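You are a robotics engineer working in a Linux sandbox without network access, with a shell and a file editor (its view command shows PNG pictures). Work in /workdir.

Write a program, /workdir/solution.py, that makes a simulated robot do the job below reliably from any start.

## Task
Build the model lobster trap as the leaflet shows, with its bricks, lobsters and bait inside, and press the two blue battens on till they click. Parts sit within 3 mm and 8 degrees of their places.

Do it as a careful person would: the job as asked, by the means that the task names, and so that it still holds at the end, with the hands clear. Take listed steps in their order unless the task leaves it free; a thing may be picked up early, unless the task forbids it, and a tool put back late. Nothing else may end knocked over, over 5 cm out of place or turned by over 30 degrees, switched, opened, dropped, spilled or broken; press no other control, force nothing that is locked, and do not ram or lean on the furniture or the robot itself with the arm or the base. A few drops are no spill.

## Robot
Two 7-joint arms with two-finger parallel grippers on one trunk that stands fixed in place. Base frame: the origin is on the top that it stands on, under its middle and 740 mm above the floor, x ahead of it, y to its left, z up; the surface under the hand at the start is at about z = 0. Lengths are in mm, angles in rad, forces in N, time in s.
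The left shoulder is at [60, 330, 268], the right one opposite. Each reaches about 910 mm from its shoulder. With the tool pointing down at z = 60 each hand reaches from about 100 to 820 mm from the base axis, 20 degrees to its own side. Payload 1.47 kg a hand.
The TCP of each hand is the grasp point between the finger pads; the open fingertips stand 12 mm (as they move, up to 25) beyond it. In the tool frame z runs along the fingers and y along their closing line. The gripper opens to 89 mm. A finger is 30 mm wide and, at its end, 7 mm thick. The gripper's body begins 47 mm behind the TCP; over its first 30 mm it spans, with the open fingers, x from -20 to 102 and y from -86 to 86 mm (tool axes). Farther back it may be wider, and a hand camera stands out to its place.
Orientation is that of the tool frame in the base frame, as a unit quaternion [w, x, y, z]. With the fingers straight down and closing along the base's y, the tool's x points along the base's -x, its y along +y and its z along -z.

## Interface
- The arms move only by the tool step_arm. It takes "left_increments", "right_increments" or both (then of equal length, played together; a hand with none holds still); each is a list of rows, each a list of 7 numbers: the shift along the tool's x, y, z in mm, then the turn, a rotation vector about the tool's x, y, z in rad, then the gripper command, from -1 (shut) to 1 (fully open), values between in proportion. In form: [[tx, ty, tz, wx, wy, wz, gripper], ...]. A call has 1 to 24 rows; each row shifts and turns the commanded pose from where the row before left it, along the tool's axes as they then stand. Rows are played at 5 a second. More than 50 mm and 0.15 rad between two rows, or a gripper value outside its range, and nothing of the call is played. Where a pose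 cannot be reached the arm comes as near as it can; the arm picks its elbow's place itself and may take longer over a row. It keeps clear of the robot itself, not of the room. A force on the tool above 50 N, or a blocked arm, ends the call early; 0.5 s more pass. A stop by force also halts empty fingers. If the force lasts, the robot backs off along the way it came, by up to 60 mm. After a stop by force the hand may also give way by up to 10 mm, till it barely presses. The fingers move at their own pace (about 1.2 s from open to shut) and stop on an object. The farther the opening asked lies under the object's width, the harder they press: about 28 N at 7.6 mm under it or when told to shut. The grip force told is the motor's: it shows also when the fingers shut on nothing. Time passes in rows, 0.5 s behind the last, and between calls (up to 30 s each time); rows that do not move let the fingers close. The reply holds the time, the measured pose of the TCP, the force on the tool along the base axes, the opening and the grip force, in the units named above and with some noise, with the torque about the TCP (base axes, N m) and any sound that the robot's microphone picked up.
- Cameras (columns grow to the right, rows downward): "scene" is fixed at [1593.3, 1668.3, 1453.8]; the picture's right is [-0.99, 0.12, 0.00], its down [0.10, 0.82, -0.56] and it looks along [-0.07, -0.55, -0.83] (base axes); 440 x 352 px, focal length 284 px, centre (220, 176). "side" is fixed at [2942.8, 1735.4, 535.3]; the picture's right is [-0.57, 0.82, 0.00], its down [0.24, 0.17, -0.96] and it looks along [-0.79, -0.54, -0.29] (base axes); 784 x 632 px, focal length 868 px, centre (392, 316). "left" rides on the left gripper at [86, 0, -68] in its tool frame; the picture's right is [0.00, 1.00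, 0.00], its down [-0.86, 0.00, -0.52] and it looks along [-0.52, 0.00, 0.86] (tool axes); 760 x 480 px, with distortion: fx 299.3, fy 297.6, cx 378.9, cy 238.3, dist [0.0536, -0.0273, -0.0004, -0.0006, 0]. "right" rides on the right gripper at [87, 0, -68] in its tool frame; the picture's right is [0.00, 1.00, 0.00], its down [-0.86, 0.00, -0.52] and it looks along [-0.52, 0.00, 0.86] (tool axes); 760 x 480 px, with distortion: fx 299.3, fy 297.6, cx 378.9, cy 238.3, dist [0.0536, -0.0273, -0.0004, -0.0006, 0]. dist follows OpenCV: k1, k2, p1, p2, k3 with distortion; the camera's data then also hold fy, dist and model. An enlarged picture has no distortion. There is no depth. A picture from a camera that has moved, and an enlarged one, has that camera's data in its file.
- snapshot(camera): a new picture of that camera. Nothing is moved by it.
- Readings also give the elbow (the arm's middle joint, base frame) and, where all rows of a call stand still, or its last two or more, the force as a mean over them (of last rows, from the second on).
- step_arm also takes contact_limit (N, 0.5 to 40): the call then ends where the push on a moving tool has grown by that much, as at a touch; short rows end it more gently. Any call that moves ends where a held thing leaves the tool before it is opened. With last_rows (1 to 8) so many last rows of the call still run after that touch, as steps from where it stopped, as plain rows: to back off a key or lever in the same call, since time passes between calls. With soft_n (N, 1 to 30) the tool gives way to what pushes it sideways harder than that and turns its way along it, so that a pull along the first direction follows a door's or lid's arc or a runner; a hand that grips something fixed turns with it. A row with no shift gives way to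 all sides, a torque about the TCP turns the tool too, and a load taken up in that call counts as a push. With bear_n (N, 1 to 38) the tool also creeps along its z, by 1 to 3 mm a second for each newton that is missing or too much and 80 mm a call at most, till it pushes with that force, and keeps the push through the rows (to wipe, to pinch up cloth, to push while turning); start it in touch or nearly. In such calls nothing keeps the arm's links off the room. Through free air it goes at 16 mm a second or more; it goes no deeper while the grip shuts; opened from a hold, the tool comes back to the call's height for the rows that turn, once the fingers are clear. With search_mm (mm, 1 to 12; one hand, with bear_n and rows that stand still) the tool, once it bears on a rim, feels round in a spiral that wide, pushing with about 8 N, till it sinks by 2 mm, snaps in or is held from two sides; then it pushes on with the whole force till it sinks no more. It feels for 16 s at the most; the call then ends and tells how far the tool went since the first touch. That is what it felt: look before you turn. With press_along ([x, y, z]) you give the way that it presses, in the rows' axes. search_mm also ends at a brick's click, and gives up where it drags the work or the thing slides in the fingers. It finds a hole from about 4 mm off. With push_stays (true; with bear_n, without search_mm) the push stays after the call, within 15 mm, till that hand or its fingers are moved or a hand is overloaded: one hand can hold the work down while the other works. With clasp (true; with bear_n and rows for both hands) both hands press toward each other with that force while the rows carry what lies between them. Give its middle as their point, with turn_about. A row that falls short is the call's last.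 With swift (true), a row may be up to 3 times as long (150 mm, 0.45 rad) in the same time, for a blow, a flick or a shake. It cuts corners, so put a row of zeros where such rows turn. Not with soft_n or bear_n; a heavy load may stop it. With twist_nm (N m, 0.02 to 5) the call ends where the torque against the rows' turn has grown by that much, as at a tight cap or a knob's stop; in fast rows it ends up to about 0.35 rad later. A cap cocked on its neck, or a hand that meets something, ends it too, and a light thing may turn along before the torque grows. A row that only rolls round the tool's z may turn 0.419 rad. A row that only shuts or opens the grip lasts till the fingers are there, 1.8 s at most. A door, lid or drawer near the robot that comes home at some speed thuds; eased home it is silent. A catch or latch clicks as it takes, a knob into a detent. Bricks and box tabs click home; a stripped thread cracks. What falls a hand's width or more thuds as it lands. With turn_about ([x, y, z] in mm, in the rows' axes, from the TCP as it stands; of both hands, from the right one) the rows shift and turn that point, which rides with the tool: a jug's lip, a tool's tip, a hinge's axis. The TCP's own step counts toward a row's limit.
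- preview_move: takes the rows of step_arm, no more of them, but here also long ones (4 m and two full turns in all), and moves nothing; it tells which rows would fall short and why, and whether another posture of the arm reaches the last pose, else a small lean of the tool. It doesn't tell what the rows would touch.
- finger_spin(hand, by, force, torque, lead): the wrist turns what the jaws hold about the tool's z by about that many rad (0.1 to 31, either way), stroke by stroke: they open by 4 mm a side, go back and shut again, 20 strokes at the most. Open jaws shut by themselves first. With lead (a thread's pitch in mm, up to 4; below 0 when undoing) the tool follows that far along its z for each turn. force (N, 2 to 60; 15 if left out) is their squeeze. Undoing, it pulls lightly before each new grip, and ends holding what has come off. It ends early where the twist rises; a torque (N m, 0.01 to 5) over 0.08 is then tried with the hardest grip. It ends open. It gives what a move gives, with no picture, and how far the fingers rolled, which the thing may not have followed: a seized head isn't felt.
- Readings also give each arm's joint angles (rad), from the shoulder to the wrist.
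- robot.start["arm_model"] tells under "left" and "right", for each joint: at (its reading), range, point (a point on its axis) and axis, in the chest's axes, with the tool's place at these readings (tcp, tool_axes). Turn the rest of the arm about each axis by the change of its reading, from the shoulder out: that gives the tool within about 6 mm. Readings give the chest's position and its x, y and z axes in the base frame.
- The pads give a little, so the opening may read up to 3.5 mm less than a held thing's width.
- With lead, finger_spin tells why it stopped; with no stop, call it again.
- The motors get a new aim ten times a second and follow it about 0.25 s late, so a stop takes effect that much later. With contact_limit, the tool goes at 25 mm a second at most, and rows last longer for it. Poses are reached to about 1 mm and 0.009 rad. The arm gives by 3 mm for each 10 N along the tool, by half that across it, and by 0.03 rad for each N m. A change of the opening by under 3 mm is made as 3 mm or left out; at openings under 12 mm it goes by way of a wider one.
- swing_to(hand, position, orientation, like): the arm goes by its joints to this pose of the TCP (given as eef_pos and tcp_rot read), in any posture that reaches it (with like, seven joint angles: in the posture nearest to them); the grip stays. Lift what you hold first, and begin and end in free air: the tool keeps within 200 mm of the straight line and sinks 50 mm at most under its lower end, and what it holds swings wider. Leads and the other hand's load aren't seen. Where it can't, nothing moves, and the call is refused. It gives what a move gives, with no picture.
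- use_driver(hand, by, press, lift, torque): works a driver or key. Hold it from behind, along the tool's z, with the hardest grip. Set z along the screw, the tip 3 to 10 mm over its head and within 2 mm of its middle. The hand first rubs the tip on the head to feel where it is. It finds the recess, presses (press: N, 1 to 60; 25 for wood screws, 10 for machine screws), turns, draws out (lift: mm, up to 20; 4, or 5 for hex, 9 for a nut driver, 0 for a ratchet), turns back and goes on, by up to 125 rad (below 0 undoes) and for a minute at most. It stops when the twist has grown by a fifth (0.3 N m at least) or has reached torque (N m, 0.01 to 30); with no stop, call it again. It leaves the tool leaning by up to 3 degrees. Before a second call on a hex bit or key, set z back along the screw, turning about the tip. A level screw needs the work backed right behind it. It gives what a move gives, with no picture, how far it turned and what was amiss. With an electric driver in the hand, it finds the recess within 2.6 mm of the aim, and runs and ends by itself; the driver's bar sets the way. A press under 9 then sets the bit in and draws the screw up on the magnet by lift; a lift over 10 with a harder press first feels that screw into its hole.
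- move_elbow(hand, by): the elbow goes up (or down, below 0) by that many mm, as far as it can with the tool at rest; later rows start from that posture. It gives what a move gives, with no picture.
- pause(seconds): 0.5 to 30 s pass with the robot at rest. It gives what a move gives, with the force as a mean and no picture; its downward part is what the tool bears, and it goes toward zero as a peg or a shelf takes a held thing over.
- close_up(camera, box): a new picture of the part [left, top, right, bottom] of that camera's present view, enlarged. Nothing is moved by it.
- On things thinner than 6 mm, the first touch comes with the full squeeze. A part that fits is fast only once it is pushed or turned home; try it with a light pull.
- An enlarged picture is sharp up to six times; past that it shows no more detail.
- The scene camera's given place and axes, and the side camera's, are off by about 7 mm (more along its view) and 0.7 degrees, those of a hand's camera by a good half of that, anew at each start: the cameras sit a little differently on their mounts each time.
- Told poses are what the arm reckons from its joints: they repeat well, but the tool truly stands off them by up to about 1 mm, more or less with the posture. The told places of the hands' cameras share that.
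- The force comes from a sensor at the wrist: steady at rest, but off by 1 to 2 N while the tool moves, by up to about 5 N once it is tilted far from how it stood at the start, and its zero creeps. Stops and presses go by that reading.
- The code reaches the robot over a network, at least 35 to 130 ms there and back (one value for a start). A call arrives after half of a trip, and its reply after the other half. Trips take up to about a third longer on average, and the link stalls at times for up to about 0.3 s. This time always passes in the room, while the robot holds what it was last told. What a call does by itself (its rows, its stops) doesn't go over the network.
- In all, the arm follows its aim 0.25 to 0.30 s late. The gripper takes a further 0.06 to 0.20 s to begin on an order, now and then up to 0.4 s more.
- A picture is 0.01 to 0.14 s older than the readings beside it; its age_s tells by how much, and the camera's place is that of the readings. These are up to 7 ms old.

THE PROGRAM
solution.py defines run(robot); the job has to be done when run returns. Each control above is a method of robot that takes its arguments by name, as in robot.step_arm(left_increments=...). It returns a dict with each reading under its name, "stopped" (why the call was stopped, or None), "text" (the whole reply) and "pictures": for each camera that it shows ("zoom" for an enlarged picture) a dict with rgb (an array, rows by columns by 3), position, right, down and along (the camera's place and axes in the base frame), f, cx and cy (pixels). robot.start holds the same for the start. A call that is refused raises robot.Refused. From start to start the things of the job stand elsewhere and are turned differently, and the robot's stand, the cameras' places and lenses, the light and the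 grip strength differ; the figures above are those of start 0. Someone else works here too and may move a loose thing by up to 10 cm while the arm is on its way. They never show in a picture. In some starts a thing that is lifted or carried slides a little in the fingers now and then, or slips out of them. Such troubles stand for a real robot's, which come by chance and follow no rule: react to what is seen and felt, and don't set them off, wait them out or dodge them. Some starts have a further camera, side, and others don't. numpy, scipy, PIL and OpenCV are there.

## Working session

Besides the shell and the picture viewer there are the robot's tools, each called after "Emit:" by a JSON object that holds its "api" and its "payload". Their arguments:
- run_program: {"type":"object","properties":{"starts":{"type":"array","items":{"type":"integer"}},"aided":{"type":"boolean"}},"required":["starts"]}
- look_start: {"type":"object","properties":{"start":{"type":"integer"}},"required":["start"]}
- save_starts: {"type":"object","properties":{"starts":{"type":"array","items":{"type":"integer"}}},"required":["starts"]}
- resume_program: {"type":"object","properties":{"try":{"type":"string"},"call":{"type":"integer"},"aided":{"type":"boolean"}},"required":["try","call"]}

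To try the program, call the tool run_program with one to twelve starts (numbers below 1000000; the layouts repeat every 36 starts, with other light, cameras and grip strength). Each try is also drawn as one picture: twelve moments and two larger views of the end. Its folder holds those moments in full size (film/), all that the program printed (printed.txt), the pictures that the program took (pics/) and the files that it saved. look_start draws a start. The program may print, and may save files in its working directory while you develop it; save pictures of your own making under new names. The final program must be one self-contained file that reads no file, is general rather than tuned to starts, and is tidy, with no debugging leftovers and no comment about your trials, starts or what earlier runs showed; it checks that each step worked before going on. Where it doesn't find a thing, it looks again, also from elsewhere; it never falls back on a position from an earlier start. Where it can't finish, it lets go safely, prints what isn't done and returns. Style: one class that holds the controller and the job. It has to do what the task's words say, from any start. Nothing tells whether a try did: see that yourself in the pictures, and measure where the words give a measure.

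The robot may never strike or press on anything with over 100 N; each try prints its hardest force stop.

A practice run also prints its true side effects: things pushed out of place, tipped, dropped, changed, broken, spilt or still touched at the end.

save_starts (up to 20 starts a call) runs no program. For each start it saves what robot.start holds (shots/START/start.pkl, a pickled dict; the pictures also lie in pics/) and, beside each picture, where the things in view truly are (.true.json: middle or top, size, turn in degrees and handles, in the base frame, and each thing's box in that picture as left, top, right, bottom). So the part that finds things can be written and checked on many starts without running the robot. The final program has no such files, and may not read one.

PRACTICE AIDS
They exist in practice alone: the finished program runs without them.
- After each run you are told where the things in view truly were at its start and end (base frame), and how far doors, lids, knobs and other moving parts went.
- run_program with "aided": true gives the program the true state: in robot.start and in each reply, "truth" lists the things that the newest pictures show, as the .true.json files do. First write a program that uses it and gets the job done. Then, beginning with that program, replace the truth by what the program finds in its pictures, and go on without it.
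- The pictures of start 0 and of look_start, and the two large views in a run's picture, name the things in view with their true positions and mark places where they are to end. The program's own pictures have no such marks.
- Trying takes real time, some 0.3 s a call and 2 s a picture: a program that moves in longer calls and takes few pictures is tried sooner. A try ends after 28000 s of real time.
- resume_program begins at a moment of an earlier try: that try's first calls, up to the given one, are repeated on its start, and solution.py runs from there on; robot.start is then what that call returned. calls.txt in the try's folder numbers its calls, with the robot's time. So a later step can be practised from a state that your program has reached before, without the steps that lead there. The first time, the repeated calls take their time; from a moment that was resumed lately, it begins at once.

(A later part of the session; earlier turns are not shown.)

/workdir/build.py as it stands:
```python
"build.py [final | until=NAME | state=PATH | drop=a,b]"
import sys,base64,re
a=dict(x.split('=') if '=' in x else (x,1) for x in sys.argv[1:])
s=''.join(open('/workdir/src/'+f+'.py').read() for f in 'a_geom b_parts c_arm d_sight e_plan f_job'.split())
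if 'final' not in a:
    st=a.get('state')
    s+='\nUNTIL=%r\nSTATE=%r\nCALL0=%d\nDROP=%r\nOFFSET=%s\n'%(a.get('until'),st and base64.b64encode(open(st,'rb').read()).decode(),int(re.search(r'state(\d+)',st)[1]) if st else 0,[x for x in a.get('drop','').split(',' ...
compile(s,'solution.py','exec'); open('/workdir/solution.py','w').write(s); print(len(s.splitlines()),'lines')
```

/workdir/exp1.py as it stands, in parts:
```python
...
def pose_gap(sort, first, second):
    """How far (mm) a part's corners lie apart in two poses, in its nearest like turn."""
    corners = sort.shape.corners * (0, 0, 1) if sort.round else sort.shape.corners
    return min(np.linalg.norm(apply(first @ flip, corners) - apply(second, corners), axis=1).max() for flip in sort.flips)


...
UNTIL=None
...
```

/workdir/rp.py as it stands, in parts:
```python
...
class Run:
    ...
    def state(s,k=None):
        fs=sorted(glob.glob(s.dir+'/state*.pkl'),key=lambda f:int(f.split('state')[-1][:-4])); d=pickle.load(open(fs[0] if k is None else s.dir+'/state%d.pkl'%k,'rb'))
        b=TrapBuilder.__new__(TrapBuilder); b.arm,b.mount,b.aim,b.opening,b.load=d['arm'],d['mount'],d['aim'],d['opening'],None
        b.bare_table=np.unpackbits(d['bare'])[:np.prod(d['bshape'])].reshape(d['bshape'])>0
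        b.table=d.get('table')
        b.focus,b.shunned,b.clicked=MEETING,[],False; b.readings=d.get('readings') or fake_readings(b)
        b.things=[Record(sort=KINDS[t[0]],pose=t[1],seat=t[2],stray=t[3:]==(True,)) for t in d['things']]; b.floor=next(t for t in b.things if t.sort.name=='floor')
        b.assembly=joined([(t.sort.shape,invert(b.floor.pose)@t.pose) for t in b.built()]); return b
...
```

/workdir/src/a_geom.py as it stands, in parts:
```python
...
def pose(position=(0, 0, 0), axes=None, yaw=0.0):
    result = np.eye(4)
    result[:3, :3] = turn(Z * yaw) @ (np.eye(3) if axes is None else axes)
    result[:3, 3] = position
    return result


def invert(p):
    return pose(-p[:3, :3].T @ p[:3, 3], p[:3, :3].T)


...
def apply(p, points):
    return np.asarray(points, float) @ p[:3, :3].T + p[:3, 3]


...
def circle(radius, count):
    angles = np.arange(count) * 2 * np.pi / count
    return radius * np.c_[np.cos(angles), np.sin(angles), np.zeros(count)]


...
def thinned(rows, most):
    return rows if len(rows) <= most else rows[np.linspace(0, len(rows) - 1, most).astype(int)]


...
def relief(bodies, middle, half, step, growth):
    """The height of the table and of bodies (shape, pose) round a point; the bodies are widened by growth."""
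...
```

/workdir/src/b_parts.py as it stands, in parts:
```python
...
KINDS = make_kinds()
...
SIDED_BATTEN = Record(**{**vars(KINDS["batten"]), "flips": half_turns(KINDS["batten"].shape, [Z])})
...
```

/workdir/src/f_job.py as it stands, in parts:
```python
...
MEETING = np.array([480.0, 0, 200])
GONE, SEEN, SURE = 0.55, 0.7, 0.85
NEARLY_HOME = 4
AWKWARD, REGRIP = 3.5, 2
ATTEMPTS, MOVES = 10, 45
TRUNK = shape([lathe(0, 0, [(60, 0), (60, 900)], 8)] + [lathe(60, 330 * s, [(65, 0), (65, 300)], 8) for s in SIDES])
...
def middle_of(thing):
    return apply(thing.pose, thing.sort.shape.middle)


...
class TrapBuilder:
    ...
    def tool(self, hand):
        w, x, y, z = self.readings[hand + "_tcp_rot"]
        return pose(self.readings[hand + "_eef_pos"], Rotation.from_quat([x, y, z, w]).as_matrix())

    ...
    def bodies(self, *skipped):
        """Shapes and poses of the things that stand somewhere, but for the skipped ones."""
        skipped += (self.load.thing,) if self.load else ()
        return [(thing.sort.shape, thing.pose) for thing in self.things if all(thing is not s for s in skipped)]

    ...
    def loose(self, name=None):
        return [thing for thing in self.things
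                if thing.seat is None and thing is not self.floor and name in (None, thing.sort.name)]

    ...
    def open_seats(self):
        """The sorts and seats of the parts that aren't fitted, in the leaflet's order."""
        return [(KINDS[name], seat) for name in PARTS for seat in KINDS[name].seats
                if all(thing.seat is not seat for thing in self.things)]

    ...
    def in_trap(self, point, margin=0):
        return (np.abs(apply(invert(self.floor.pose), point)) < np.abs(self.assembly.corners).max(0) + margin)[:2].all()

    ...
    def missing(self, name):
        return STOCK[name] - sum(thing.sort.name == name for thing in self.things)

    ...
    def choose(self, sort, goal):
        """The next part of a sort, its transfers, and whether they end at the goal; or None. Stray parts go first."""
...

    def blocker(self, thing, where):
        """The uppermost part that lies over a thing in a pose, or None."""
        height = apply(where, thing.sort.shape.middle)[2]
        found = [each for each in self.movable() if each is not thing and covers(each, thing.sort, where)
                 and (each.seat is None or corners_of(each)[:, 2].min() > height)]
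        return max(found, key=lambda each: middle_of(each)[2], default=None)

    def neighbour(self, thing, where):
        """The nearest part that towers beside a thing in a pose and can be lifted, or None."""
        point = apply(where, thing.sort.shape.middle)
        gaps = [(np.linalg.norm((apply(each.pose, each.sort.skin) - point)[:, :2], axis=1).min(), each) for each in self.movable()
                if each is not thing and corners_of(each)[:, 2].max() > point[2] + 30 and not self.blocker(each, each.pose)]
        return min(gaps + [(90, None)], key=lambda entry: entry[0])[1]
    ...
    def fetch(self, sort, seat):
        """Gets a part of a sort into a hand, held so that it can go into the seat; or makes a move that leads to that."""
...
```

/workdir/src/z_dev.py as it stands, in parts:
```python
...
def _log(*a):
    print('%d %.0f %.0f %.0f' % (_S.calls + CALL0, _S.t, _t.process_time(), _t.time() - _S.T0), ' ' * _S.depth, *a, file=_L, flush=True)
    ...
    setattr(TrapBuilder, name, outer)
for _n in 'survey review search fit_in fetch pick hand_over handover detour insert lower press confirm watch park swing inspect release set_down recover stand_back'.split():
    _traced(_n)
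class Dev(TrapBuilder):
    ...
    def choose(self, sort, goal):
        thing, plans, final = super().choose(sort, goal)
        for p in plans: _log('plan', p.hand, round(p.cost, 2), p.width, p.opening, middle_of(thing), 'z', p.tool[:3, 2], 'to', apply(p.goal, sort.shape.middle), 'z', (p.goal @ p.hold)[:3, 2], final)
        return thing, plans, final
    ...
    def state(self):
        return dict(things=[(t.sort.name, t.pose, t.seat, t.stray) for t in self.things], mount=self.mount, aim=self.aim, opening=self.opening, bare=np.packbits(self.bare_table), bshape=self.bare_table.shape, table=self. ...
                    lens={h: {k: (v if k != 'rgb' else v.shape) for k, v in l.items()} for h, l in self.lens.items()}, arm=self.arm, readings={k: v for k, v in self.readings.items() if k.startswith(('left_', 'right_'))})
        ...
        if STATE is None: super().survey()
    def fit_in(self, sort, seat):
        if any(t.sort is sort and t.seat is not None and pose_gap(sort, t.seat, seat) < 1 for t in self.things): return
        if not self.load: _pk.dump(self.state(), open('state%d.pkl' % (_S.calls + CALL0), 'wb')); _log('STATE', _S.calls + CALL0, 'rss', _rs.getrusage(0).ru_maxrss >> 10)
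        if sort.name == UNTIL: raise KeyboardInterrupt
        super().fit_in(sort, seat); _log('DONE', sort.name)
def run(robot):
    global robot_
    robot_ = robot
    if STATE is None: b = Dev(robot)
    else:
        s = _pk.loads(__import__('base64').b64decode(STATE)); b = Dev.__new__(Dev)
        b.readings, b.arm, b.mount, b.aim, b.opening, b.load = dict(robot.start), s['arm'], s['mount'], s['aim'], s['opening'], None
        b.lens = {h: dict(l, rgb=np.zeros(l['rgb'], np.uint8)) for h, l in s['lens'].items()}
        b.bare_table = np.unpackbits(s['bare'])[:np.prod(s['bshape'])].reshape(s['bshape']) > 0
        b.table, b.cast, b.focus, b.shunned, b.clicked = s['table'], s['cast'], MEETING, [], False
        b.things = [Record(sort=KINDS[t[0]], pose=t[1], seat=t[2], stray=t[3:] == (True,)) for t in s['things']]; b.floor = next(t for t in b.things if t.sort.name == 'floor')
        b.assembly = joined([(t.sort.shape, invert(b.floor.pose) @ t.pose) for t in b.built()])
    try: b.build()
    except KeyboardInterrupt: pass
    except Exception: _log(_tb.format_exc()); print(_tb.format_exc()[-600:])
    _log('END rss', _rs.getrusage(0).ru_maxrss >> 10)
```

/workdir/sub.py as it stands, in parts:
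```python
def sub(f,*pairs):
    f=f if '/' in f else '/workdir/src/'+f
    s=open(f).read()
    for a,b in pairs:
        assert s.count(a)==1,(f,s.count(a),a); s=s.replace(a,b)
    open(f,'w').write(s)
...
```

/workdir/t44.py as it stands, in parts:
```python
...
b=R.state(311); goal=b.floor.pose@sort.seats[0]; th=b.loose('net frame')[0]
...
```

```bash
cd /workdir && sed -n 150,602p src/d_sight.py
```

```text
    lever = (slopes @ np.linalg.inv(slopes.T @ slopes + np.diag([3.0] * 3 + [3e3] * 3)) * slopes).sum(1)
    return 0.5 + 0.5 * lever / max(lever.mean(), 1e-9)


def pose_scores(form, where, twists, views, others, blur):
    """How well edges and colour agree with the views for each twist of a pose; blur is in mm."""
    edge, tint, edge_count, tint_count = 0, 0, 30, 10
    twists = twists.astype(np.float32)
    for view in views:
        edges = form.edges[visible_edges(view, form, where, others, 700 // (len(views) + 1))]
        if len(edges):
            pixels, depth, slopes = pixel_slopes(view, where, edges[:, :3])
            normals = edge_normals(slopes, edges)
            weights = evened((normals[:, None] @ slopes)[:, 0] * depth[:, None] / view.f)
            level = int(np.clip(np.rint(np.log2(blur * view.f / np.median(depth))), 0, 5))
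            moved = (twists @ slopes.reshape(-1, 6).T.astype(np.float32) + pixels.ravel()) / 2 ** level
            field = sample(edge_map(view, level), moved.reshape(len(twists), -1, 2))
            edge = edge + field.reshape(len(twists), -1) @ (doubled(normals) * weights[:, None]).ravel()
            edge_count += len(edges)
        inner = thinned(visible_inner(view, form, where, others), 60)
        if len(inner):
            pixels, _, slopes = pixel_slopes(view, where, inner)
            moved = (twists @ slopes.reshape(-1, 6).T + pixels.ravel()).reshape(len(twists), -1, 2)
            tint = tint + sample(colour_map(view, form.colours), moved).sum(1) / 255
            tint_count += len(inner)
    return np.zeros(len(twists)) + edge / edge_count + 0.4 * tint / tint_count


def search_pose(form, start, views, others, sigma):
    """The best pose found by ever narrower random draws; sigma maps normal draws to twists of the start."""
    rng = np.random.default_rng(0)
    extent = np.linalg.norm(sigma[:3]) + 0.5 * form.radius * np.linalg.norm(sigma[3:])
    rounds = int(np.clip(np.log(max(extent, 0.1) / 0.5) / np.log(1.7), 1, 8))
    where, parents, offset = start, np.zeros((1, 6)), np.zeros(6)
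    for stage in range(rounds):
        scale = 1.3 / 1.7 ** stage
        count = 900 if stage == 0 else 400
        draws = np.vstack([parents, parents[np.arange(count) % len(parents)] + scale * rng.normal(size=(count, 6))])
        scores = pose_scores(form, where, (draws - offset) @ sigma.T, views, others, 0.1 * extent * scale)
        parents = draws[np.argsort(0.003 * (draws ** 2).sum(1) - scores)[:max(3, 14 - 3 * stage)]]
        where, offset = twisted(where, sigma @ (parents[0] - offset)), parents[0]
    return where


def nearest_edges(view, colours, pixels, normals, spread):
    """For each edge point, the offset in pixels to the likeliest edge in the picture, and that edge's merit."""
    reach = int(np.clip(2.5 * np.median(spread), 3, 40))
    steps = np.arange(-reach - 2, reach + 3)
    across = pixels[:, None] + normals[:, None] * steps[None, :, None]
    along = normals[:, None, ::-1] * (-1, 1)
    colour = sum(sample(view.smooth, across + along * k) for k in (-1.5, 0, 1.5)) / 3
    change = np.linalg.norm(colour[:, 2:] - colour[:, :-2], axis=2)
    strength = change / (2 * np.sqrt(colour.mean((1, 2))[:, None] + 20))
    left, middle, right = strength[:, :-2], strength[:, 1:-1], strength[:, 2:]
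    tint = sample(colour_map(view, colours), across) / 255
    merit = np.where((middle >= left) & (middle > right) & (middle > 0.25), middle / (middle + 0.8), 0)
    merit = merit * (0.15 + 0.85 * np.maximum(tint[:, :-4], tint[:, 4:]))
    offset = steps[2:-2] + 0.5 * (right - left) / np.maximum(2 * middle - left - right, 1e-6)
    best = (merit * np.exp(-0.5 * np.minimum((offset / spread[:, None]) ** 2, 50))).argmax(1)
    rows = np.arange(len(best))
    return np.where(merit[rows, best] > 0, offset[rows, best], 0), merit[rows, best]


def edge_equations(view, form, where, index, spread_mm):
    """Misses (mm) of a shape's edges in a view, their weights, and their slopes for a twist of the shape."""
    edges = form.edges[index]
    pixels, depth, slopes = pixel_slopes(view, where, edges[:, :3])
    normals, scale = edge_normals(slopes, edges), view.f / depth
    spread = np.maximum(spread_mm * scale, 0.8)
    offset, merit = nearest_edges(view, form.colours, pixels, normals, spread)
    weight = merit / (1 + (offset / spread) ** 2) ** 2 / (0.3 ** 2 + (0.6 / scale) ** 2)
    return Record(miss=offset / scale, weight=weight, slope=(normals[:, None] @ slopes)[:, 0] / scale[:, None],
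                  found=np.minimum(merit / 0.4, 1) * (np.abs(offset) < np.maximum(0.6 * scale, 1.1)))


def found_share(sets):
    """The share of edges found. It is low too where those that pin down some shift are not, as at a strip's ends."""
    found, shifts = np.concatenate([e.found for e in sets]), np.vstack([e.slope[:, :3] for e in sets])
    weakest = eigh((shifts.T * found) @ shifts + 3 * np.eye(3), shifts.T @ shifts + 3 * np.eye(3))[0][0]
    return min(sum(e.found @ evened(e.slope) for e in sets) / (len(found) + 5), 1.6 * weakest)


def fit_pose(form, start, views, others, sigma):
    """Moves a shape onto its edges in the views, from a start whose doubt is sigma (as in search_pose).

    Gives the pose, the share of visible edges found, their number, the share of its colour, and the weight of
    the evidence for twists of the pose.
    """
    where, evidence, share, count = search_pose(form, start, views, others, sigma), np.zeros((6, 6)), 0.0, 0
    trust = np.linalg.inv(sigma @ sigma.T + np.diag([1e-6] * 3 + [1e-10] * 3))
    for stage, spread in enumerate((1.0, 0.8, 0.6, 0.5, 0.4, 0.35)):
        if stage % 3 == 0:
            indices = [visible_edges(view, form, where, others, 1600 // (len(views) + 1)) for view in views]
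        sets = [edge_equations(view, form, where, index, spread) for view, index in zip(views, indices) if len(index)]
        if sets:
            evidence = sum((e.slope.T * e.weight) @ e.slope for e in sets) / 6
            pull = trust @ twist_between(where, start) + sum((e.slope.T * e.weight) @ e.miss for e in sets) / 6
            where = twisted(where, np.linalg.solve(trust + evidence, pull))
            share, count = found_share(sets), sum(len(e.found) for e in sets)
    inner = [(view, apply(where, visible_inner(view, form, where, others))) for view in views]
    tint = [value for view, points in inner if len(points)
            for value in sample(colour_map(view, form.colours), project(view, points)[0][None])[0]]
    return Record(pose=where, share=share, count=count, tint=np.mean(tint) / 255 if tint else 0.0, evidence=evidence)


def insight(form, where, eye, bodies):
    """The weight of the evidence for twists of a shape's pose that a picture from a place would give."""
    local = apply(invert(where), eye)
    edges = form.edges[thinned(facing_edges(form, local), 80)]
    edges = edges[~hidden(eye, apply(where, mouths(edges)), bodies)]
    normals = unit(np.cross(edges[:, 3:6], edges[:, :3] - local))
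    slopes = np.c_[normals, np.cross(edges[:, :3], normals)]
    return slopes.T @ slopes / (1 + np.linalg.norm(local) / 200) ** 2


def doubt(where, shift, rise, spin, tilt, about=None):
    """The sigma of a pose that is unsure sideways, in height, about the vertical and in tilt, round a point of it."""
    back = where[:3, :3].T
    sigma = np.zeros((6, 6))
    sigma[:3, :3], sigma[3:, 3:] = back * (shift, shift, rise), back * (tilt, tilt, spin)
    if about is not None:
        sigma[:3, 3:] = np.cross(about, sigma[3:, 3:].T).T
    return sigma


# ---------------------------------------------------------------- finding shapes on the table

CELL = 2.5


def free_pixels(view):
    """1 where no blocker stands before the camera."""
    height, width = view.smooth.shape[:2]
    if "free" not in view.maps:
        pixels = np.dstack(np.meshgrid(np.arange(4, width, 8), np.arange(4, height, 8)))
        rays = np.c_[(pixels.reshape(-1, 2) - view.centre) / view.f, np.ones(pixels.size // 2)]
        free = ~hidden(view.pose[:3, 3], apply(view.pose, 300 * rays), view.blockers).reshape(pixels.shape[:2])
        view.maps["free"] = cv2.erode(free.astype(np.float32), None)
    return cv2.resize(view.maps["free"], (width, height))


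def plan_view(views, area, z, colours):
    """Edge field and colour share of the level plane at z as the views agree on it, over the box round an area
    (a convex outline); columns run along x."""
    (x0, y0), (x1, y1) = area.min(0), area.max(0)
    size = int((x1 - x0) / CELL), int((y1 - y0) / CELL)
    total, weights = 0, 0.3
    for view in views:
        lens = np.array([[view.f, 0, view.centre[0]], [0, view.f, view.centre[1]], [0, 0, 1]])
        plane = lens @ invert(view.pose)[:3] @ np.array([[CELL, 0, x0], [0, CELL, y0], [0, 0, z], [0, 0, 1]])
        step = view.f * CELL / max(view.pose[2, 3] - z, 50)
        stack = cv2.merge([view.smooth, colour_map(view, colours) / np.float32(255)])
        stack, free = (cv2.warpPerspective(image, plane, size, flags=cv2.INTER_LINEAR | cv2.WARP_INVERSE_MAP)
                       for image in (cv2.blur(stack, (int(step) | 1,) * 2), free_pixels(view)))
        ahead = plane[2, 0] * np.arange(size[0]) + plane[2, 1] * np.arange(size[1])[:, None] + plane[2, 2] > 50
        weight = cv2.erode(free * ahead, None)[..., None]
        total = total + weight * np.dstack([edge_field(np.ascontiguousarray(stack[..., :3])), stack[..., 3] - 0.5])
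        weights = weights + weight
    return (total / weights).astype(np.float32)


def table_outline(views, area):
    """The outline of the table's top, a little widened."""
    top = (plan_view(views, area, 0, ("table", "tray"))[..., 2] > 0.1).astype(np.uint8)
    top = cv2.dilate(cv2.erode(top, np.ones((5, 5))), np.ones((17, 17)))
    _, labels, stats, _ = cv2.connectedComponentsWithStats(top)
    sizes = stats[1:, cv2.CC_STAT_AREA]
    cells = np.argwhere(np.isin(labels, 1 + np.flatnonzero(sizes > 0.15 * sizes.max(initial=0))))[:, ::-1]
    return area.min(0) + CELL * cv2.convexHull(np.float32(cells))[:, 0] if len(cells) else area


def top_view(form, rest):
    """What shows of a resting shape from above: level edges (place, normal), and points of its top."""
    eye = apply(rest, form.middle) + Z * 1e5
    edges = form.edges[facing_edges(form, apply(invert(rest), eye))]
    for above, growth in ((0, -0.25), (20, 0.5)):
        edges = edges[~hidden(eye, apply(rest, mouths(edges)) + Z * above, [(form, rest, growth)])]
    tangents = edges[:, 3:6] @ rest[:3, :3].T
    level = np.abs(tangents[:, 2]) < 0.7
    ground = relief([(form, shifted(rest, Z * 100))], eye, form.radius, CELL, 0)
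    top = np.c_[ground.corner + CELL * np.argwhere(ground.heights > 0), ground.heights[ground.heights > 0] - 100]
    return apply(rest, edges[level, :3]), unit(np.cross(Z, tangents[level])), top


def sightings(form, rest, period, views, area, most, blur):
    """Likely poses of a shape that lies as in rest, shifted and turned by up to a period, the best first."""
    points, normals, top = top_view(form, rest)
    level = np.median(points[:, 2]) if period else apply(rest, form.middle)[2]
    plan = cv2.GaussianBlur(plan_view(views, area, level, form.hue), (0, 0), blur)
    corner, middle = area.min(0), apply(rest, form.middle) * (1, 1, 0)
    inside = cv2.fillConvexPoly(np.zeros(plan.shape[:2], np.float32), ((area - corner) / CELL).astype(np.int32), 1)
    if ((plan[..., 2] + 0.5) * inside).max() < 0.3:
        return []
    reach = np.linalg.norm((points - middle)[:, :2], axis=1).max()
    half = int(reach / CELL) + 3
    plan = cv2.copyMakeBorder(plan, half, half, half, half, cv2.BORDER_CONSTANT)
    found = []
    for yaw in np.linspace(0, period, int(period * reach / (7 * blur)) + 1, endpoint=False):
        spin = pose(yaw=yaw) @ pose(-middle)
        template = np.zeros((2 * half + 1, 2 * half + 1, 3), np.float32)
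        for places, channels, values in ((points, slice(0, 2), doubled(normals @ spin[:3, :3].T)), (top, 2, 0.7)):
            columns, rows = np.rint(apply(spin, places)[:, :2] / CELL).astype(int).T + half
            np.add.at(template[..., channels], (rows, columns), values / len(places))
        score = cv2.matchTemplate(plan, template, cv2.TM_CCORR) * inside
        rows, columns = np.nonzero((score == cv2.dilate(score, np.ones((7, 7)))) & (score > 0.07))
        for k in np.argsort(-score[rows, columns])[:most]:
            place = (corner[0] + CELL * columns[k], corner[1] + CELL * rows[k], 0)
            found.append((score[rows[k], columns[k]], pose(place) @ spin @ rest))
    return sorted(found, key=lambda item: -item[0])


def pose_gap(sort, first, second):
    """How far (mm) a part's corners lie apart in two poses, in its nearest like turn."""
    corners = sort.shape.corners * (0, 0, 1) if sort.round else sort.shape.corners
    return min(np.linalg.norm(apply(first @ flip, corners) - apply(second, corners), axis=1).max() for flip in sort.flips)


def overlap(form, where, bodies):
    """Whether a shape, without its pegs, runs well into one of the bodies."""
    points = np.vstack([form.inner, thinned(form.edges[:, :3], 300)])
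    points = apply(where, points[points[:, 2] >= 0])
    for body, place, *_ in bodies:
        if np.linalg.norm(apply(place, body.middle) - apply(where, form.middle)) < body.radius + form.radius:
            depth = depth_in(body.solids, apply(invert(place), points))
            if (depth > 1.5).mean() > 0.02 or (depth > -2).mean() > 0.6:
                return True
    return False


def standing_doubt(sort, where, shift, loose):
    """The sigma of a thing on the table; a loose one may also lean."""
    spin = 0 if sort.round and abs(where[2, 2]) > 0.9 else min(1.3 * shift / sort.shape.radius, 0.2)
    rise, tilt = (4, min(7 / sort.shape.radius, 0.25)) if loose else (0.3, 0.004)
    return doubt(where, shift, rise, spin, tilt, sort.shape.middle)


def free_doubt(form, where, shift):
    """The sigma of a shape whose points may be off by about a distance in any way."""
    sigma = np.diag(np.r_[np.full(3, shift), np.minimum(shift / spread_of(form), 0.25)])
    sigma[:3, 3:] = np.cross(form.middle, sigma[3:, 3:]).T
    return sigma


def held_doubt(sort, tool, held, slide, aside):
    """The sigma of a part that may have slid down between the pads, or aside; held is its pose in the tool's axes."""
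    wobble = 0.04 if sort.name == "lobster" else 0.01
    pitch = max(slide, aside) * min(1.5 / sort.shape.radius, 0.025)
    ways = np.array([Z, tool[2, :3] * (1, 0, 1)]) * slide
    scales = np.diag([0, 0, 0, wobble, pitch, wobble])
    scales[:3, :3] = np.linalg.cholesky(np.diag([aside, 0.6, 0.5]) ** 2 + ways.T @ ways / 2)
    return doubt(held, 1, 1, 1, 1, invert(held)[:3, 3]) @ scales


def grade(fit):
    return fit.share + 0.4 * min(fit.tint, 1.5 * fit.share)


def best_roll(sort, fit, views, others):
    """A block has much the same outline however it is rolled about its length, so a middling fit is tried at all rolls."""
    form, fits = sort.shape, [fit]
    for angle in np.arange(1, 6) * np.pi / 6 if len(sort.flips) == 4 and fit.tint > 0.5 and 0.3 < fit.share < 0.8 else ():
        start = fit.pose @ pose(form.middle, turn(X * angle)) @ pose(-form.middle)
        fits.append(fit_pose(form, start, views, others, free_doubt(form, start, 3)))
    return max(fits, key=lambda each: grade(each) + 0.04 * (each is fit))


def settle(sort, fit, views, others):
    """A freely fitted part, refitted as lying in one of its resting ways where the views allow that."""
    fit = best_roll(sort, fit, views, others)
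    middle, options = apply(fit.pose, sort.shape.middle), []
    for rest in sort.usual + sort.rests:
        for flip in sort.flips:
            axes = (fit.pose @ flip)[:3, :3]
            if sort.round and abs(rest[2, 2]) < 0.5:
                axes = axes @ turn(Z * (np.arctan2(axes[2, 1], axes[2, 0]) - np.arctan2(rest[2, 1], rest[2, 0])))
            up = axes @ rest[2, :3]
            height = apply(rest, sort.shape.middle)[2]
            if up[2] > 0.97 and abs(height - middle[2]) < 4:
                axes = turn(unit(np.cross(up, Z)) * np.arccos(min(up[2], 1))) @ axes
                options.append((up[2], pose(np.r_[middle[:2], height] - axes @ sort.shape.middle, axes)))
    if options:
        start = max(options, key=lambda option: option[0])[1]
        flat = fit_pose(sort.shape, start, views, others, standing_doubt(sort, start, 1.5, False))
        if grade(flat) > grade(fit) - 0.04:
            return flat
    return fit


def locate(sort, count, views, area, others):
    """The best fits of up to count things of a sort that lie in a usual way and run into none of the other bodies."""
    form, starts = sort.shape, []
    blur, shift = (0.6, 3.5 if sort.round else 2.4) if sort.seats else (1.8, 13)
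    for rest in sort.usual:
        upright_ = abs(rest[2, 2]) > 0.9
        mirrored = any(np.allclose((rest @ flip @ invert(rest))[:3, :3], turn(Z * np.pi), atol=0.01) for flip in sort.flips)
        period = 0 if sort.round and upright_ else np.pi if mirrored else 2 * np.pi
        picked = []
        for score, where in sightings(form, rest, period, views, area, 3 * count + 6, blur)[:300]:
            if all(pose_gap(sort, where, earlier) > 8 + 0.1 * form.radius for _, earlier in picked):
                if not overlap(form, where, others):
                    picked.append((score, where))
                    if len(picked) == 2 * count + 2:
                        break
        starts += picked
    loose, fits = form.radius < 75 and form.colours != WOOD, []
    for _, where in sorted(starts, key=lambda start: -start[0])[:3 * count + 3]:
        fit = fit_pose(form, where, views, others, standing_doubt(sort, where, shift, loose))
        fits.append(settle(sort, fit, views, others) if loose else fit)
    return best_apart(form, fits, others)


def best_apart(form, fits, others):
    """The fits that run neither into the other bodies nor into better fits, the best first."""
    chosen = []
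    for fit in sorted(fits, key=grade, reverse=True):
        if not overlap(form, fit.pose, others + [(form, earlier.pose) for earlier in chosen]):
            chosen.append(fit)
    return chosen


# ---------------------------------------------------------------- finding a part that has fallen

def unexplained(view, form, area, others):
    """A view's edge field and the share of a shape's colour, ever more shrunk, without what other bodies account for.
    What lies before a body of that colour, the leaflet's drawings or the area's border counts less."""
    kept, shaded = (np.full(view.smooth.shape[:2], value, np.float32) for value in (1, 0.3))
    inside = np.pad(area + 30 * unit(area.mean(0) - area), ((0, 0), (0, 1)))
    cv2.fillConvexPoly(shaded, cv2.convexHull(project(view, inside)[0].astype(np.int32)), 1)
    for body, where, _ in others:
        index = visible_edges(view, body, where, [each for each in others if each[1] is not where], 3000)
        pixels, depth = project(view, apply(where, body.edges[index, :3]))
        for pixel, radius in zip(np.rint(pixels).astype(int).tolist(), 2.2 * view.f / depth):
            cv2.circle(kept, pixel, int(radius + 0.5), 0, -1)
        for part in body.solids if set(body.colours) & {*form.colours, "paper"} else ():
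            pixels, depth = project(view, apply(where, part.corners))
            if depth.min() > 20:
                cv2.fillConvexPoly(shaded, cv2.convexHull(pixels.astype(np.int32)), 0.3 if body.hue == ("paper",) else 0.6)
    colour = colour_map(view, form.colours) * shaded * free_pixels(view) / 255
    maps = [np.dstack([edge_map(view, 0) * (kept * cv2.dilate(colour, np.ones((5, 5))))[..., None], colour])]
    for _ in range(5):
        maps.append(cv2.pyrDown(maps[-1]))
    return maps


def spread_of(form):
    """How far (mm) a shape's points move for a turn of one radian about each of its axes."""
    spread = form.edges[:, :3].var(0)
    return np.sqrt(spread.sum() - spread)


def spun(axes, vectors):
    return axes @ Rotation.from_rotvec(vectors).as_matrix().astype(np.float32)


def come_to_rest(form, places, axes, ground, rng):
    """Lets copies of a shape tip over on a height map, their middles above the places. Gives middles and axes."""
    points = np.vstack([rng.permutation(form.corners)[:16], rng.permutation(form.edges[:, :3])[:int(form.radius / 3) + 16]])
    points, spread, rows = np.float32(points - form.middle), spread_of(form), np.arange(len(axes))
    offsets, heights = np.float32((places - ground.corner) / ground.step + 0.5), np.float32(ground.heights)
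    lowest_z, lowest_axes = np.full(len(axes), np.inf), axes.copy()
    for step in 0.6 * spread.mean() * 0.7 ** np.arange(12):
        x, y, z = (axes[:, k] @ points.T for k in range(3))
        needed = heights[np.int32(x / ground.step + offsets[:, :1]), np.int32(y / ground.step + offsets[:, 1:])] - z
        support = needed.argmax(1)
        lower = needed[rows, support] < lowest_z
        lowest_z[lower], lowest_axes[lower] = needed[rows, support][lower], axes[lower]
        axes = spun(axes, step * unit(np.cross(points[support], axes[:, 2]) / spread) / np.maximum(spread, step))
    return np.float32(np.c_[places, lowest_z]), lowest_axes


def rough_scores(form, middles, axes, views, maps, blur, most):
    """How well many poses of a shape agree with what is unexplained in the views; blur is in mm."""
    rng = np.random.default_rng(most)
    edges, inner = np.float32(rng.permutation(form.edges)[:most]), rng.permutation(form.inner)[:most // 4]
    points = np.float32(np.vstack([edges[:, :3], edges[:, :3] + edges[:, 3:6], inner]) - form.middle)
    edge, tint, edge_count, count = 0, 0, 0.1 * most, len(edges)
    for view, levels in zip(views, maps):
        eyes = ((np.float32(view.pose[:3, 3]) - middles)[:, None] @ axes)[:, 0]
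        first, second = (eyes @ edges[:, k:k + 3].T > (points[:count] * edges[:, k:k + 3]).sum(1) for k in (6, 9))
        facing = np.where(edges[:, 12] > 0, first | second, first ^ second)
        back = np.float32(view.pose[:3, :3].T) @ axes
        x, y, z = (back[:, k] @ points.T - (back[:, k] * eyes).sum(1, keepdims=True) for k in range(3))
        z = np.maximum(z, 1)
        x, y = x / z, y / z
        dx, dy = (each[:, count:2 * count] - each[:, :count] for each in (x, y))
        shrink = 2 ** int(np.clip(np.rint(np.log2(blur * view.f / np.median(z[:, 0]))), 0, 5))
        columns, rows = (np.delete(each, np.s_[count:2 * count], 1) * float(view.f / shrink) + float(centre / shrink)
                         for each, centre in zip((x, y), view.centre))
        field = cv2.remap(levels[shrink.bit_length() - 1], columns, rows, cv2.INTER_LINEAR)
        along = (field[:, :count, 0] * (dy * dy - dx * dx) - 2 * field[:, :count, 1] * dx * dy) / (dx * dx + dy * dy + 1e-12)
        edge, edge_count, tint = edge + (along * facing).sum(1), edge_count + facing.sum(1), tint + field[:, count:, 2].mean(1)
    return edge / edge_count + 0.3 * tint / len(views)


def locate_fallen(sort, views, area, others):
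    """The best fits of a part that lies in any way on the table or on the other bodies."""
    form, rng, count = sort.shape, np.random.default_rng(0), 12000
    low, high, blur = area.min(0), area.max(0), min(5, form.radius / 10)
    ground = relief([each[:2] for each in others], (low + high) / 2, (high - low).max() / 2 + form.radius + 30, 3, 1.5)
    maps = [unexplained(view, form, area, others) for view in views]

    def dropped(places):
        return come_to_rest(form, places, np.float32(Rotation.from_quat(rng.normal(size=(len(places), 4))).as_matrix()),
                            ground, rng)

    def ranked(batches, blur_, most):
        """The best of each set of like poses."""
        order = np.argsort(-np.concatenate([rough_scores(form, *batch, views, maps, blur_, most) for batch in batches]))
        places, turned = (np.concatenate(each)[order[:count]] for each in zip(*batches))
        keys = np.rint(np.c_[places / (4 * blur), 3 * turned[..., 2], 3 * turned[..., 0] * (not sort.round)])
        best = np.sort(np.unique(keys, axis=0, return_index=True)[1])[:2000]
        return places[best], turned[best]

    middles, axes = ranked([dropped(rng.uniform(low, high, (count, 2))) for _ in range(int(np.prod(high - low) / 3e4) + 1)], 5, 48)
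    middles, axes = ranked([(middles, axes), dropped(middles[np.arange(count) % 60, :2] + rng.uniform(-4, 4, (count, 2)))], blur, 240)
    for kept, step in ((400, blur), (200, 0.7 * blur), (100, 0.5 * blur), (60, 0.3 * blur), (40, 0.2 * blur)):
        parents = np.arange(count // 2) % min(kept, len(axes))
        shifts, turns = np.float32(rng.normal(size=(2, len(parents), 3)) * step * rng.random((len(parents), 1)))
        middles, axes = ranked([(middles[parents] + shifts, spun(axes[parents], turns / spread_of(form)))], 0.7 * step, 240)
    starts = []
    for middle, turned in zip(middles[:60], map(upright, axes)):
        where = pose(middle - turned @ form.middle, turned)
        if all(pose_gap(sort, where, earlier) > 5 for earlier in starts):
            starts.append(where)
    fits = [fit_pose(form, where, views, others, free_doubt(form, where, 2)) for where in starts[:int(4 + 400 / form.radius)]]
    return best_apart(form, [settle(sort, fit, views, others) for fit in sorted(fits, key=grade)[-3:]], others)


def mount_errors(sights, floor):
    """The twists by which the two cameras sit off their told places, and the floor's pose.

    Sights are (hand, told camera pose, the floor's fit in that picture). Each arm may stand a little off as a whole.
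    """
    weights = []
    for _, told, fit in sights:
        step = invert(fit.pose) @ told
        carry = np.block([[step[:3, :3], np.cross(step[:3, 3], step[:3, :3].T).T], [np.zeros((3, 3)), step[:3, :3]]])
        wobble = carry * np.repeat([0.4, 0.0008], 3)
        spread = np.linalg.inv(fit.evidence + np.eye(6) * 1e-4) + wobble @ wobble.T
        weights.append(np.linalg.cholesky(np.linalg.inv(spread)).T)

    def unpacked(values):
        mounts, offsets = values[3:].reshape(2, 2, 6) * np.repeat([1, 0.002], 3)
        place = twisted(floor, np.r_[values[:2], 0, 0, 0, values[2] / 200])
        return dict(zip(HANDS, 8 * mounts)), place, dict(zip(HANDS, offsets))

    def misses(values):
        mounts, place, offsets = unpacked(values)
        seen = (told @ invert(twisted(told, mounts[hand])) @ twisted(place, offsets[hand]) for hand, told, _ in sights)
        rows = [weight @ twist_between(fit.pose, where) for (_, _, fit), weight, where in zip(sights, weights, seen)]
        return np.concatenate(rows + [values[3:]])

    return unpacked(least_squares(misses, np.zeros(27), loss="soft_l1").x)[:2]
```

```bash
cd /workdir && cat sub.py && python - <<'E'
from sub import *
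sub('src/f_job.py',("NEARLY_HOME = 4\n","NEARLY_HOME = 4\nHARDEST = 41\n"))
sub('src/z_dev.py',
("'survey review search fit_in fetch pick hand_over handover detour insert lower press confirm watch park swing inspect release set_down recover stand_back'","'survey review search fetch pick hand_over handover detour insert lower press confirm watch park swing inspect release set_down recover stand_back audit clear_away lay_down make_room shove shoving'"),
("""        thing, plans, final = super().choose(sort, goal)
""","""        r = super().choose(sort, goal)
        if not r: _log('plan none'); return r
        thing, plans, final = r
"""),
("things=[(t.sort.name, t.pose, t.seat, t.stray) for t in self.things]","things=[(t.sort.name, t.pose, t.seat, t.stray, t.sort is SIDED_BATTEN) for t in self.things]"),
("""    def fit_in(self, sort, seat):
        if any(t.sort is sort and t.seat is not None and pose_gap(sort, t.seat, seat) < 1 for t in self.things): return
""","""    def blocker(self, thing, where):
        r = super().blocker(thing, where)
        if r: _log('BLOCKER', thing.sort.name, r.sort.name, middle_of(r))
        return r
    def way_out(self, thing, plan):
        r = super().way_out(thing, plan)
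        if r.any(): _log('WAYOUT', r)
        return r
    def secure(self, thing, seat):
        super().secure(thing, seat); _log('DONE', thing.sort.name)
    def advance(self):
"""),
("""        if sort.name == UNTIL: raise KeyboardInterrupt
        super().fit_in(sort, seat); _log('DONE', sort.name)
""","""        if UNTIL in [sort.name for sort, _ in self.open_seats()[:1]]: raise KeyboardInterrupt
        super().advance()
"""),
("""b.shunned, b.clicked = s['table'], s['cast'], MEETING, [], False
        b.things = [Record(sort=KINDS[t[0]], pose=t[1], seat=t[2], stray=t[3:] == (True,)) for t in s['things']]""",
"""b.shunned, b.clicked, b.jostled = s['table'], s['cast'], MEETING, [], False, False
        b.things = [Record(sort=SIDED_BATTEN if t[4:] == (True,) else KINDS[t[0]], pose=t[1], seat=None if t[2] is None else min(KINDS[t[0]].seats, key=lambda e: np.linalg.norm((e - t[2])[:2, 3])), stray=t[3:4] == (True,)) for t in s['things']]"""))
sub('rp.py',("b.focus,b.shunned,b.clicked=MEETING,[],False;","b.focus,b.shunned,b.clicked,b.jostled=MEETING,[],False,False;"),
("b.things=[Record(sort=KINDS[t[0]],pose=t[1],seat=t[2],stray=t[3:]==(True,)) for t in d['things']]","b.things=[Record(sort=SIDED_BATTEN if t[4:]==(True,) else KINDS[t[0]],pose=t[1],seat=None if t[2] is None else min(KINDS[t[0]].seats,key=lambda e:np.linalg.norm((e-t[2])[:2,3])),stray=t[3:4]==(True,)) for t in d['things']]"))
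E
python build.py; cat t44.py; ls runs/025_start42 | head -40; cat lg.sh sm.sh
```

```text
def sub(f,*pairs):
    f=f if '/' in f else '/workdir/src/'+f
    s=open(f).read()
    for a,b in pairs:
        assert s.count(a)==1,(f,s.count(a),a); s=s.replace(a,b)
    open(f,'w').write(s)
def cut(f,a,b,new):
    "replace from a up to (not including) b"
    f=f if '/' in f else '/workdir/src/'+f
    s=open(f).read(); assert s.count(a)==1,(f,s.count(a),a); i=s.index(a); j=s.index(b,i+len(a)) if b else len(s)
    open(f,'w').write(s[:i]+new+s[j:])
2498 lines
from rp import *
R=Run('024_start71'); sort=KINDS['net frame']
b=R.state(311); goal=b.floor.pose@sort.seats[0]; th=b.loose('net frame')[0]
rng=np.random.default_rng(1)
def show(tag):
    t0=time.process_time()
    try:
        thing,plans,final=b.choose(sort,goal)
        print(tag,final,'%.1fs'%(time.process_time()-t0),*['%s %.2f w%d o%d hold %s z %s'%(p.hand,p.cost,p.width,p.opening,p.hold[:3,3].round(),p.hold[:3,2].round(2)) for p in plans],sep=' | ')
    except Setback as e: print(tag,e)
show('real')
for k in range(10):
    ax=turn(Z*rng.uniform(0,6.3))@sort.rests[0][:3,:3]
    sp=b.free_spots(th,ax,b.table_room(th),HANDS); th.pose=sp[k%4][0]; show(middle_of(th).round())
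R=Run('024_start58'); sort=KINDS['brick']
for k in (123,127):
    _,_,views,others,_=R.args(k); f=settle(sort,R.fits[k][5],views,others); print(k,f.share,f.pose[2,:3],apply(f.pose,sort.shape.middle))
_,_,views,others,area=R.args(6); print([(round(f.share,2),f.pose[2,:3]) for f in locate(sort,2,views,area,others)])
calls.txt
film.png
fits.pkl
log.txt
printed.txt
solution.py
state130.pkl
state151.pkl
state171.pkl
state194.pkl
state217.pkl
state238.pkl
state259.pkl
state281.pkl
state303.pkl
state322.pkl
state358.pkl
state380.pkl
state401.pkl
state422.pkl
state445.pkl
state46.pkl
state462.pkl
state476.pkl
state492.pkl
state514.pkl
state534.pkl
state565.pkl
state573.pkl
state581.pkl
state589.pkl
state597.pkl
state605.pkl
state61.pkl
state613.pkl
state621.pkl
state629.pkl
state637.pkl
truth0.pkl
truth1.pkl
lg () { awk -v a=$2 -v b=$3 '$1>=a && $1<=b' runs/$1/log.txt | sed 's/  */ /g; s/^\([0-9]*\) [0-9]* [0-9]* [0-9]*/\1/; s/ q3 .* L[-0-9]*//' | grep -v "> move\|inspect\|recover\|search\|fetch\|STATE\| watch \| park " | cut -c1-${4:-170}; }
#!/bin/bash
# sm.sh RUNPREFIX : setbacks and oddities per start
for d in runs/$1_start*; do echo "== $d $(tail -1 $d/log.txt | cut -c1-60) done $(grep -c DONE $d/log.txt) retries $(grep -c 'lower.*True' $d/log.txt)"; grep "SETBACK\|FORCED\|Error\|hand_over\|set_down\|leant\|stopped in.*force on the tool was\|blocked\|thud" $d/log.txt | sed 's/  */ /g' | cut -c1-${2:-150} | head -${3:-12}; doneTraceback (most recent call last):
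  File "<stdin>", line 34, in <module>
  File "/workdir/sub.py", line 3, in sub
    s=open(f).read()
      ~~~~^^^
FileNotFoundError: [Errno 2] No such file or directory: '/workdir/src/rp.py'
```

```bash
cd /workdir && python - <<'E'
from sub import *
sub('./rp.py',("b.focus,b.shunned,b.clicked=MEETING,[],False;","b.focus,b.shunned,b.clicked,b.jostled=MEETING,[],False,False;"),
("b.things=[Record(sort=KINDS[t[0]],pose=t[1],seat=t[2],stray=t[3:]==(True,)) for t in d['things']]","b.things=[Record(sort=SIDED_BATTEN if t[4:]==(True,) else KINDS[t[0]],pose=t[1],seat=None if t[2] is None else min(KINDS[t[0]].seats,key=lambda e:np.linalg.norm((e-t[2])[:2,3])),stray=t[3:4]==(True,)) for t in d['things']]"))
E
cat > t_fetch.py <<'E'
"t_fetch.py RUN k...: what fetch would do"
from rp import *
def rel(b,p): return apply(invert(b.floor.pose),p).round()
def dry(b,tag=''):
    out=[]
    def pick(thing,plan,w):
        close=any(b.in_trap(p,15) for p in apply(thing.pose,thinned(thing.sort.skin,100)))
        out.append('pick %s@%s %s c%.2f w%d tilt%.0f close%d out%s'%(thing.sort.name,rel(b,middle_of(thing)),plan.hand,plan.cost,plan.width,np.degrees(np.arccos(-plan.tool[2,2])),close,b.way_out(thing,plan).round() if close else '')); b.load=Record(thing=thing,hand=plan.hand)
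    b.pick=pick; b.hand_over=lambda a,c: out.append('over %.2f'%c.cost); b.set_down=lambda g: out.append('down %s z%s'%(g[:3,3].round(),g[:3,2])); b.review=lambda *a:0
    b.shove=lambda h,t,s: out.append('shove %s %s z%s by %s'%(h,rel(b,t[:3,3]),t[:3,2],(s@b.floor.pose[:3,:3]).round()))
    sort,seat=b.open_seats()[0]; t0=time.process_time()
    if b.missing(sort.name): print(tag,sort.name,'missing'); return
    try: b.fetch(sort,seat)
    except Setback as e: out.append('SETBACK %s'%e)
    print(tag,sort.name,'%.1fs'%(time.process_time()-t0),*out,sep=' | ',flush=True)
if __name__=='__main__':
    R=Run.__new__(Run); R.dir='/workdir/runs/'+sys.argv[1]
    ks=list(map(int,sys.argv[2:])) or sorted(int(f.split('state')[-1][:-4]) for f in glob.glob(R.dir+'/state*.pkl'))
    for k in ks: dry(R.state(k),k)
E
(python t_fetch.py 025_start42 > /tmp/a.txt 2>&1 &  python t_fetch.py 025_start38 461 > /tmp/b.txt 2>&1; python t_fetch.py 025_start40 310 >> /tmp/b.txt 2>&1; wait); cut -c1-220 /tmp/a.txt /tmp/b.txt
```

```text
46 | bead | 1.0s | pick bead@[ 13. 404.  32.] left c0.20 w24 tilt0 close0 out
61 | bead | 2.3s | pick bead@[ 43. 311.  28.] left c0.22 w24 tilt1 close0 out | down [419. 588.  12.] z[-1.  0.  0.]
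130 | lobster | 0.3s | pick lobster@[103. 341.  20.] left c0.19 w21 tilt0 close0 out
151 | lobster | 0.1s | pick lobster@[ 93. 231.  20.] left c0.19 w21 tilt0 close0 out
171 | brick | 1.8s | pick brick@[ 28. 275.  26.] left c1.11 w24 tilt0 close0 out
194 | brick | 0.8s | pick brick@[ 17. 218.  26.] left c1.21 w56 tilt0 close0 out
217 | side panel | 1.6s | pick side panel@[-141. -288.   51.] right c0.00 w5 tilt0 close0 out
238 | side panel | 0.8s | pick side panel@[-190. -282.   51.] right c0.59 w5 tilt0 close0 out
259 | end frame | 1.3s | pick end frame@[-108.  225.   60.] left c0.12 w16 tilt0 close0 out
281 | end frame | 0.6s | pick end frame@[-99. 314.  60.] left c0.19 w16 tilt0 close0 out
303 | net frame | 0.8s | pick net frame@[-103.  270.   52.] left c0.12 w16 tilt0 close0 out
322 | net frame | 14.5s | pick net frame@[-90. 210.  25.] left c2.91 w14 tilt0 close0 out | over 1.71
358 | lath | 2.3s | pick lath@[ -83. -295.   29.] right c0.57 w18 tilt0 close0 out
380 | lath | 1.6s | pick lath@[ -38. -301.   29.] right c0.68 w18 tilt0 close0 out
401 | lath | 1.0s | pick lath@[   8. -306.   29.] right c0.80 w18 tilt0 close0 out
422 | lath | 0.5s | pick lath@[  53. -312.   30.] right c0.92 w18 tilt0 close0 out
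445 | buoy | 1.7s | pick buoy@[ 55. 523.  14.] left c0.39 w30 tilt0 close0 out | down [440. 585.  15.] z[-1.  0.  0.]
462 | buoy | 1.6s | pick buoy@[ 54. 523.  14.] left c0.39 w30 tilt0 close0 out | down [440. 585.  15.] z[-1.  0.  0.]
476 | buoy | 1.7s | pick buoy@[ 54. 523.  14.] left c0.39 w30 tilt0 close0 out | down [440. 585.  15.] z[-1.  0.  0.]
492 | buoy | 1.7s | pick buoy@[ 54. 522.  14.] left c0.39 w30 tilt0 close0 out | down [440. 585.  15.] z[-1.  0.  0.]
514 | batten | 1.4s | pick batten@[-90. 424.  24.] left c0.31 w16 tilt0 close0 out
534 | batten | 15.8s | pick batten@[-94. 375.  24.] left c0.31 w16 tilt0 close0 out
565 | batten | 20.6s | SETBACK a side panel is in the way and can't be taken off
573 | batten | 20.0s | SETBACK a side panel is in the way and can't be taken off
581 | batten | 21.6s | SETBACK a side panel is in the way and can't be taken off
589 | batten | 20.9s | SETBACK a side panel is in the way and can't be taken off
597 | batten | 19.9s | SETBACK a side panel is in the way and can't be taken off
605 | batten | 19.1s | SETBACK a side panel is in the way and can't be taken off
613 | batten | 19.9s | SETBACK a side panel is in the way and can't be taken off
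621 | batten | 20.2s | SETBACK a side panel is in the way and can't be taken off
629 | batten | 19.8s | SETBACK a side panel is in the way and can't be taken off
637 | batten | 20.2s | SETBACK a side panel is in the way and can't be taken off
461 | batten | 0.8s | pick batten@[ 41.   6. 117.] right c1.79 w16 tilt3 close1 out[0. 0. 0.]
310 | net frame | 32.7s | pick net frame@[285.  72.  71.] left c1.86 w16 tilt6 close0 out | down [408. 599.  89.] z[ 0.   -0.32 -0.95]
```

```bash
cd /workdir && cat > top.py <<'E'
from rp import *
def topview(b,centre,half=260,extra=(),out='v/a.png'):
    g=relief(b.bodies(),centre,half,1,0); im=cv2.applyColorMap(np.uint8(np.clip(g.heights*2,0,255)),cv2.COLORMAP_TURBO)
    for pts,col in extra:
        for p in pts: cv2.circle(im,(int(p[1]-g.corner[1]),int(p[0]-g.corner[0])),1,col,-1)
    cv2.imwrite(out,cv2.resize(im[::-1,::-1],None,fx=1.4,fy=1.4))
def state(run,k):
    R=Run.__new__(Run); R.dir='/workdir/runs/'+run; return R.state(k)
E
cat > t50.py <<'E'
from top import *
b=state('025_start42',565); th=b.loose('batten')[0]
print(invert(b.floor.pose)@th.pose, middle_of(th), middle_of(b.floor))
for t in b.loose('tray'): print(invert(b.floor.pose)@t.pose)
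topview(b,middle_of(th))
E
python t50.py; sed -n 100,189p src/a_geom.py | grep -n "def relief" -A28
```

```text
[[  0.99  -0.13  -0.    -5.16]
 [  0.13   0.99  -0.   112.87]
 [  0.    -0.     1.    -0.1 ]
 [  0.     0.     0.     1.  ]] [547.32 162.51   4.9 ] [562.76  50.58  23.  ]
[[  1.     0.09   0.   -13.73]
 [ -0.09   1.     0.   316.86]
 [ -0.    -0.     1.    -0.53]
 [  0.     0.     0.     1.  ]]
[[   0.99    0.12    0.    -49.57]
 [  -0.12    0.99    0.   -298.5 ]
 [  -0.     -0.      1.     -0.11]
 [   0.      0.      0.      1.  ]]
66:def relief(bodies, middle, half, step, growth):
67-    """The height of the table and of bodies (shape, pose) round a point; the bodies are widened by growth."""
68-    corner, count = np.asarray(middle[:2], float) - half, int(2 * half / step) + 1
69-    heights = np.zeros((count, count))
70-    for form, where in bodies:
71-        for part in form.solids:
72-            corners = apply(where, part.corners)
73-            low = np.clip(np.ceil((corners[:, :2].min(0) - growth - corner) / step), 0, count).astype(int)
74-            high = np.clip(np.floor((corners[:, :2].max(0) + growth - corner) / step) + 1, 0, count).astype(int)
75-            if (high > low).all():
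76-                normals = part.planes[:, :3] @ where[:3, :3].T
77-                level = normals @ where[:3, 3] - part.planes[:, 3] + growth * np.hypot(normals[:, 0], normals[:, 1])
78-                x, y = (corner[k] + step * np.arange(low[k], high[k]) for k in (0, 1))
79-                rise = np.where(np.abs(normals[:, 2]) < 1e-5, 1e-5, normals[:, 2])
80-                z = (level - x[:, None, None] * normals[:, 0] - y[:, None] * normals[:, 1]) / rise
81-                top = np.minimum(z[..., rise > 0].min(2), corners[:, 2].max())
82-                patch = heights[low[0]:high[0], low[1]:high[1]]
83-                patch[:] = np.maximum(patch, np.where(top >= z[..., rise < 0].max(2), top, 0))
84-    return Record(corner=corner, step=step, heights=heights)
85-
86-
87-def headroom(ground, points):
88-    """The least height of each set of points above a height map."""
89-    cells = np.clip(np.rint((points[..., :2] - ground.corner) / ground.step).astype(int), 0, len(ground.heights) - 1)
90-    return (points[..., 2] - ground.heights[cells[..., 0], cells[..., 1]]).min(-1)
```

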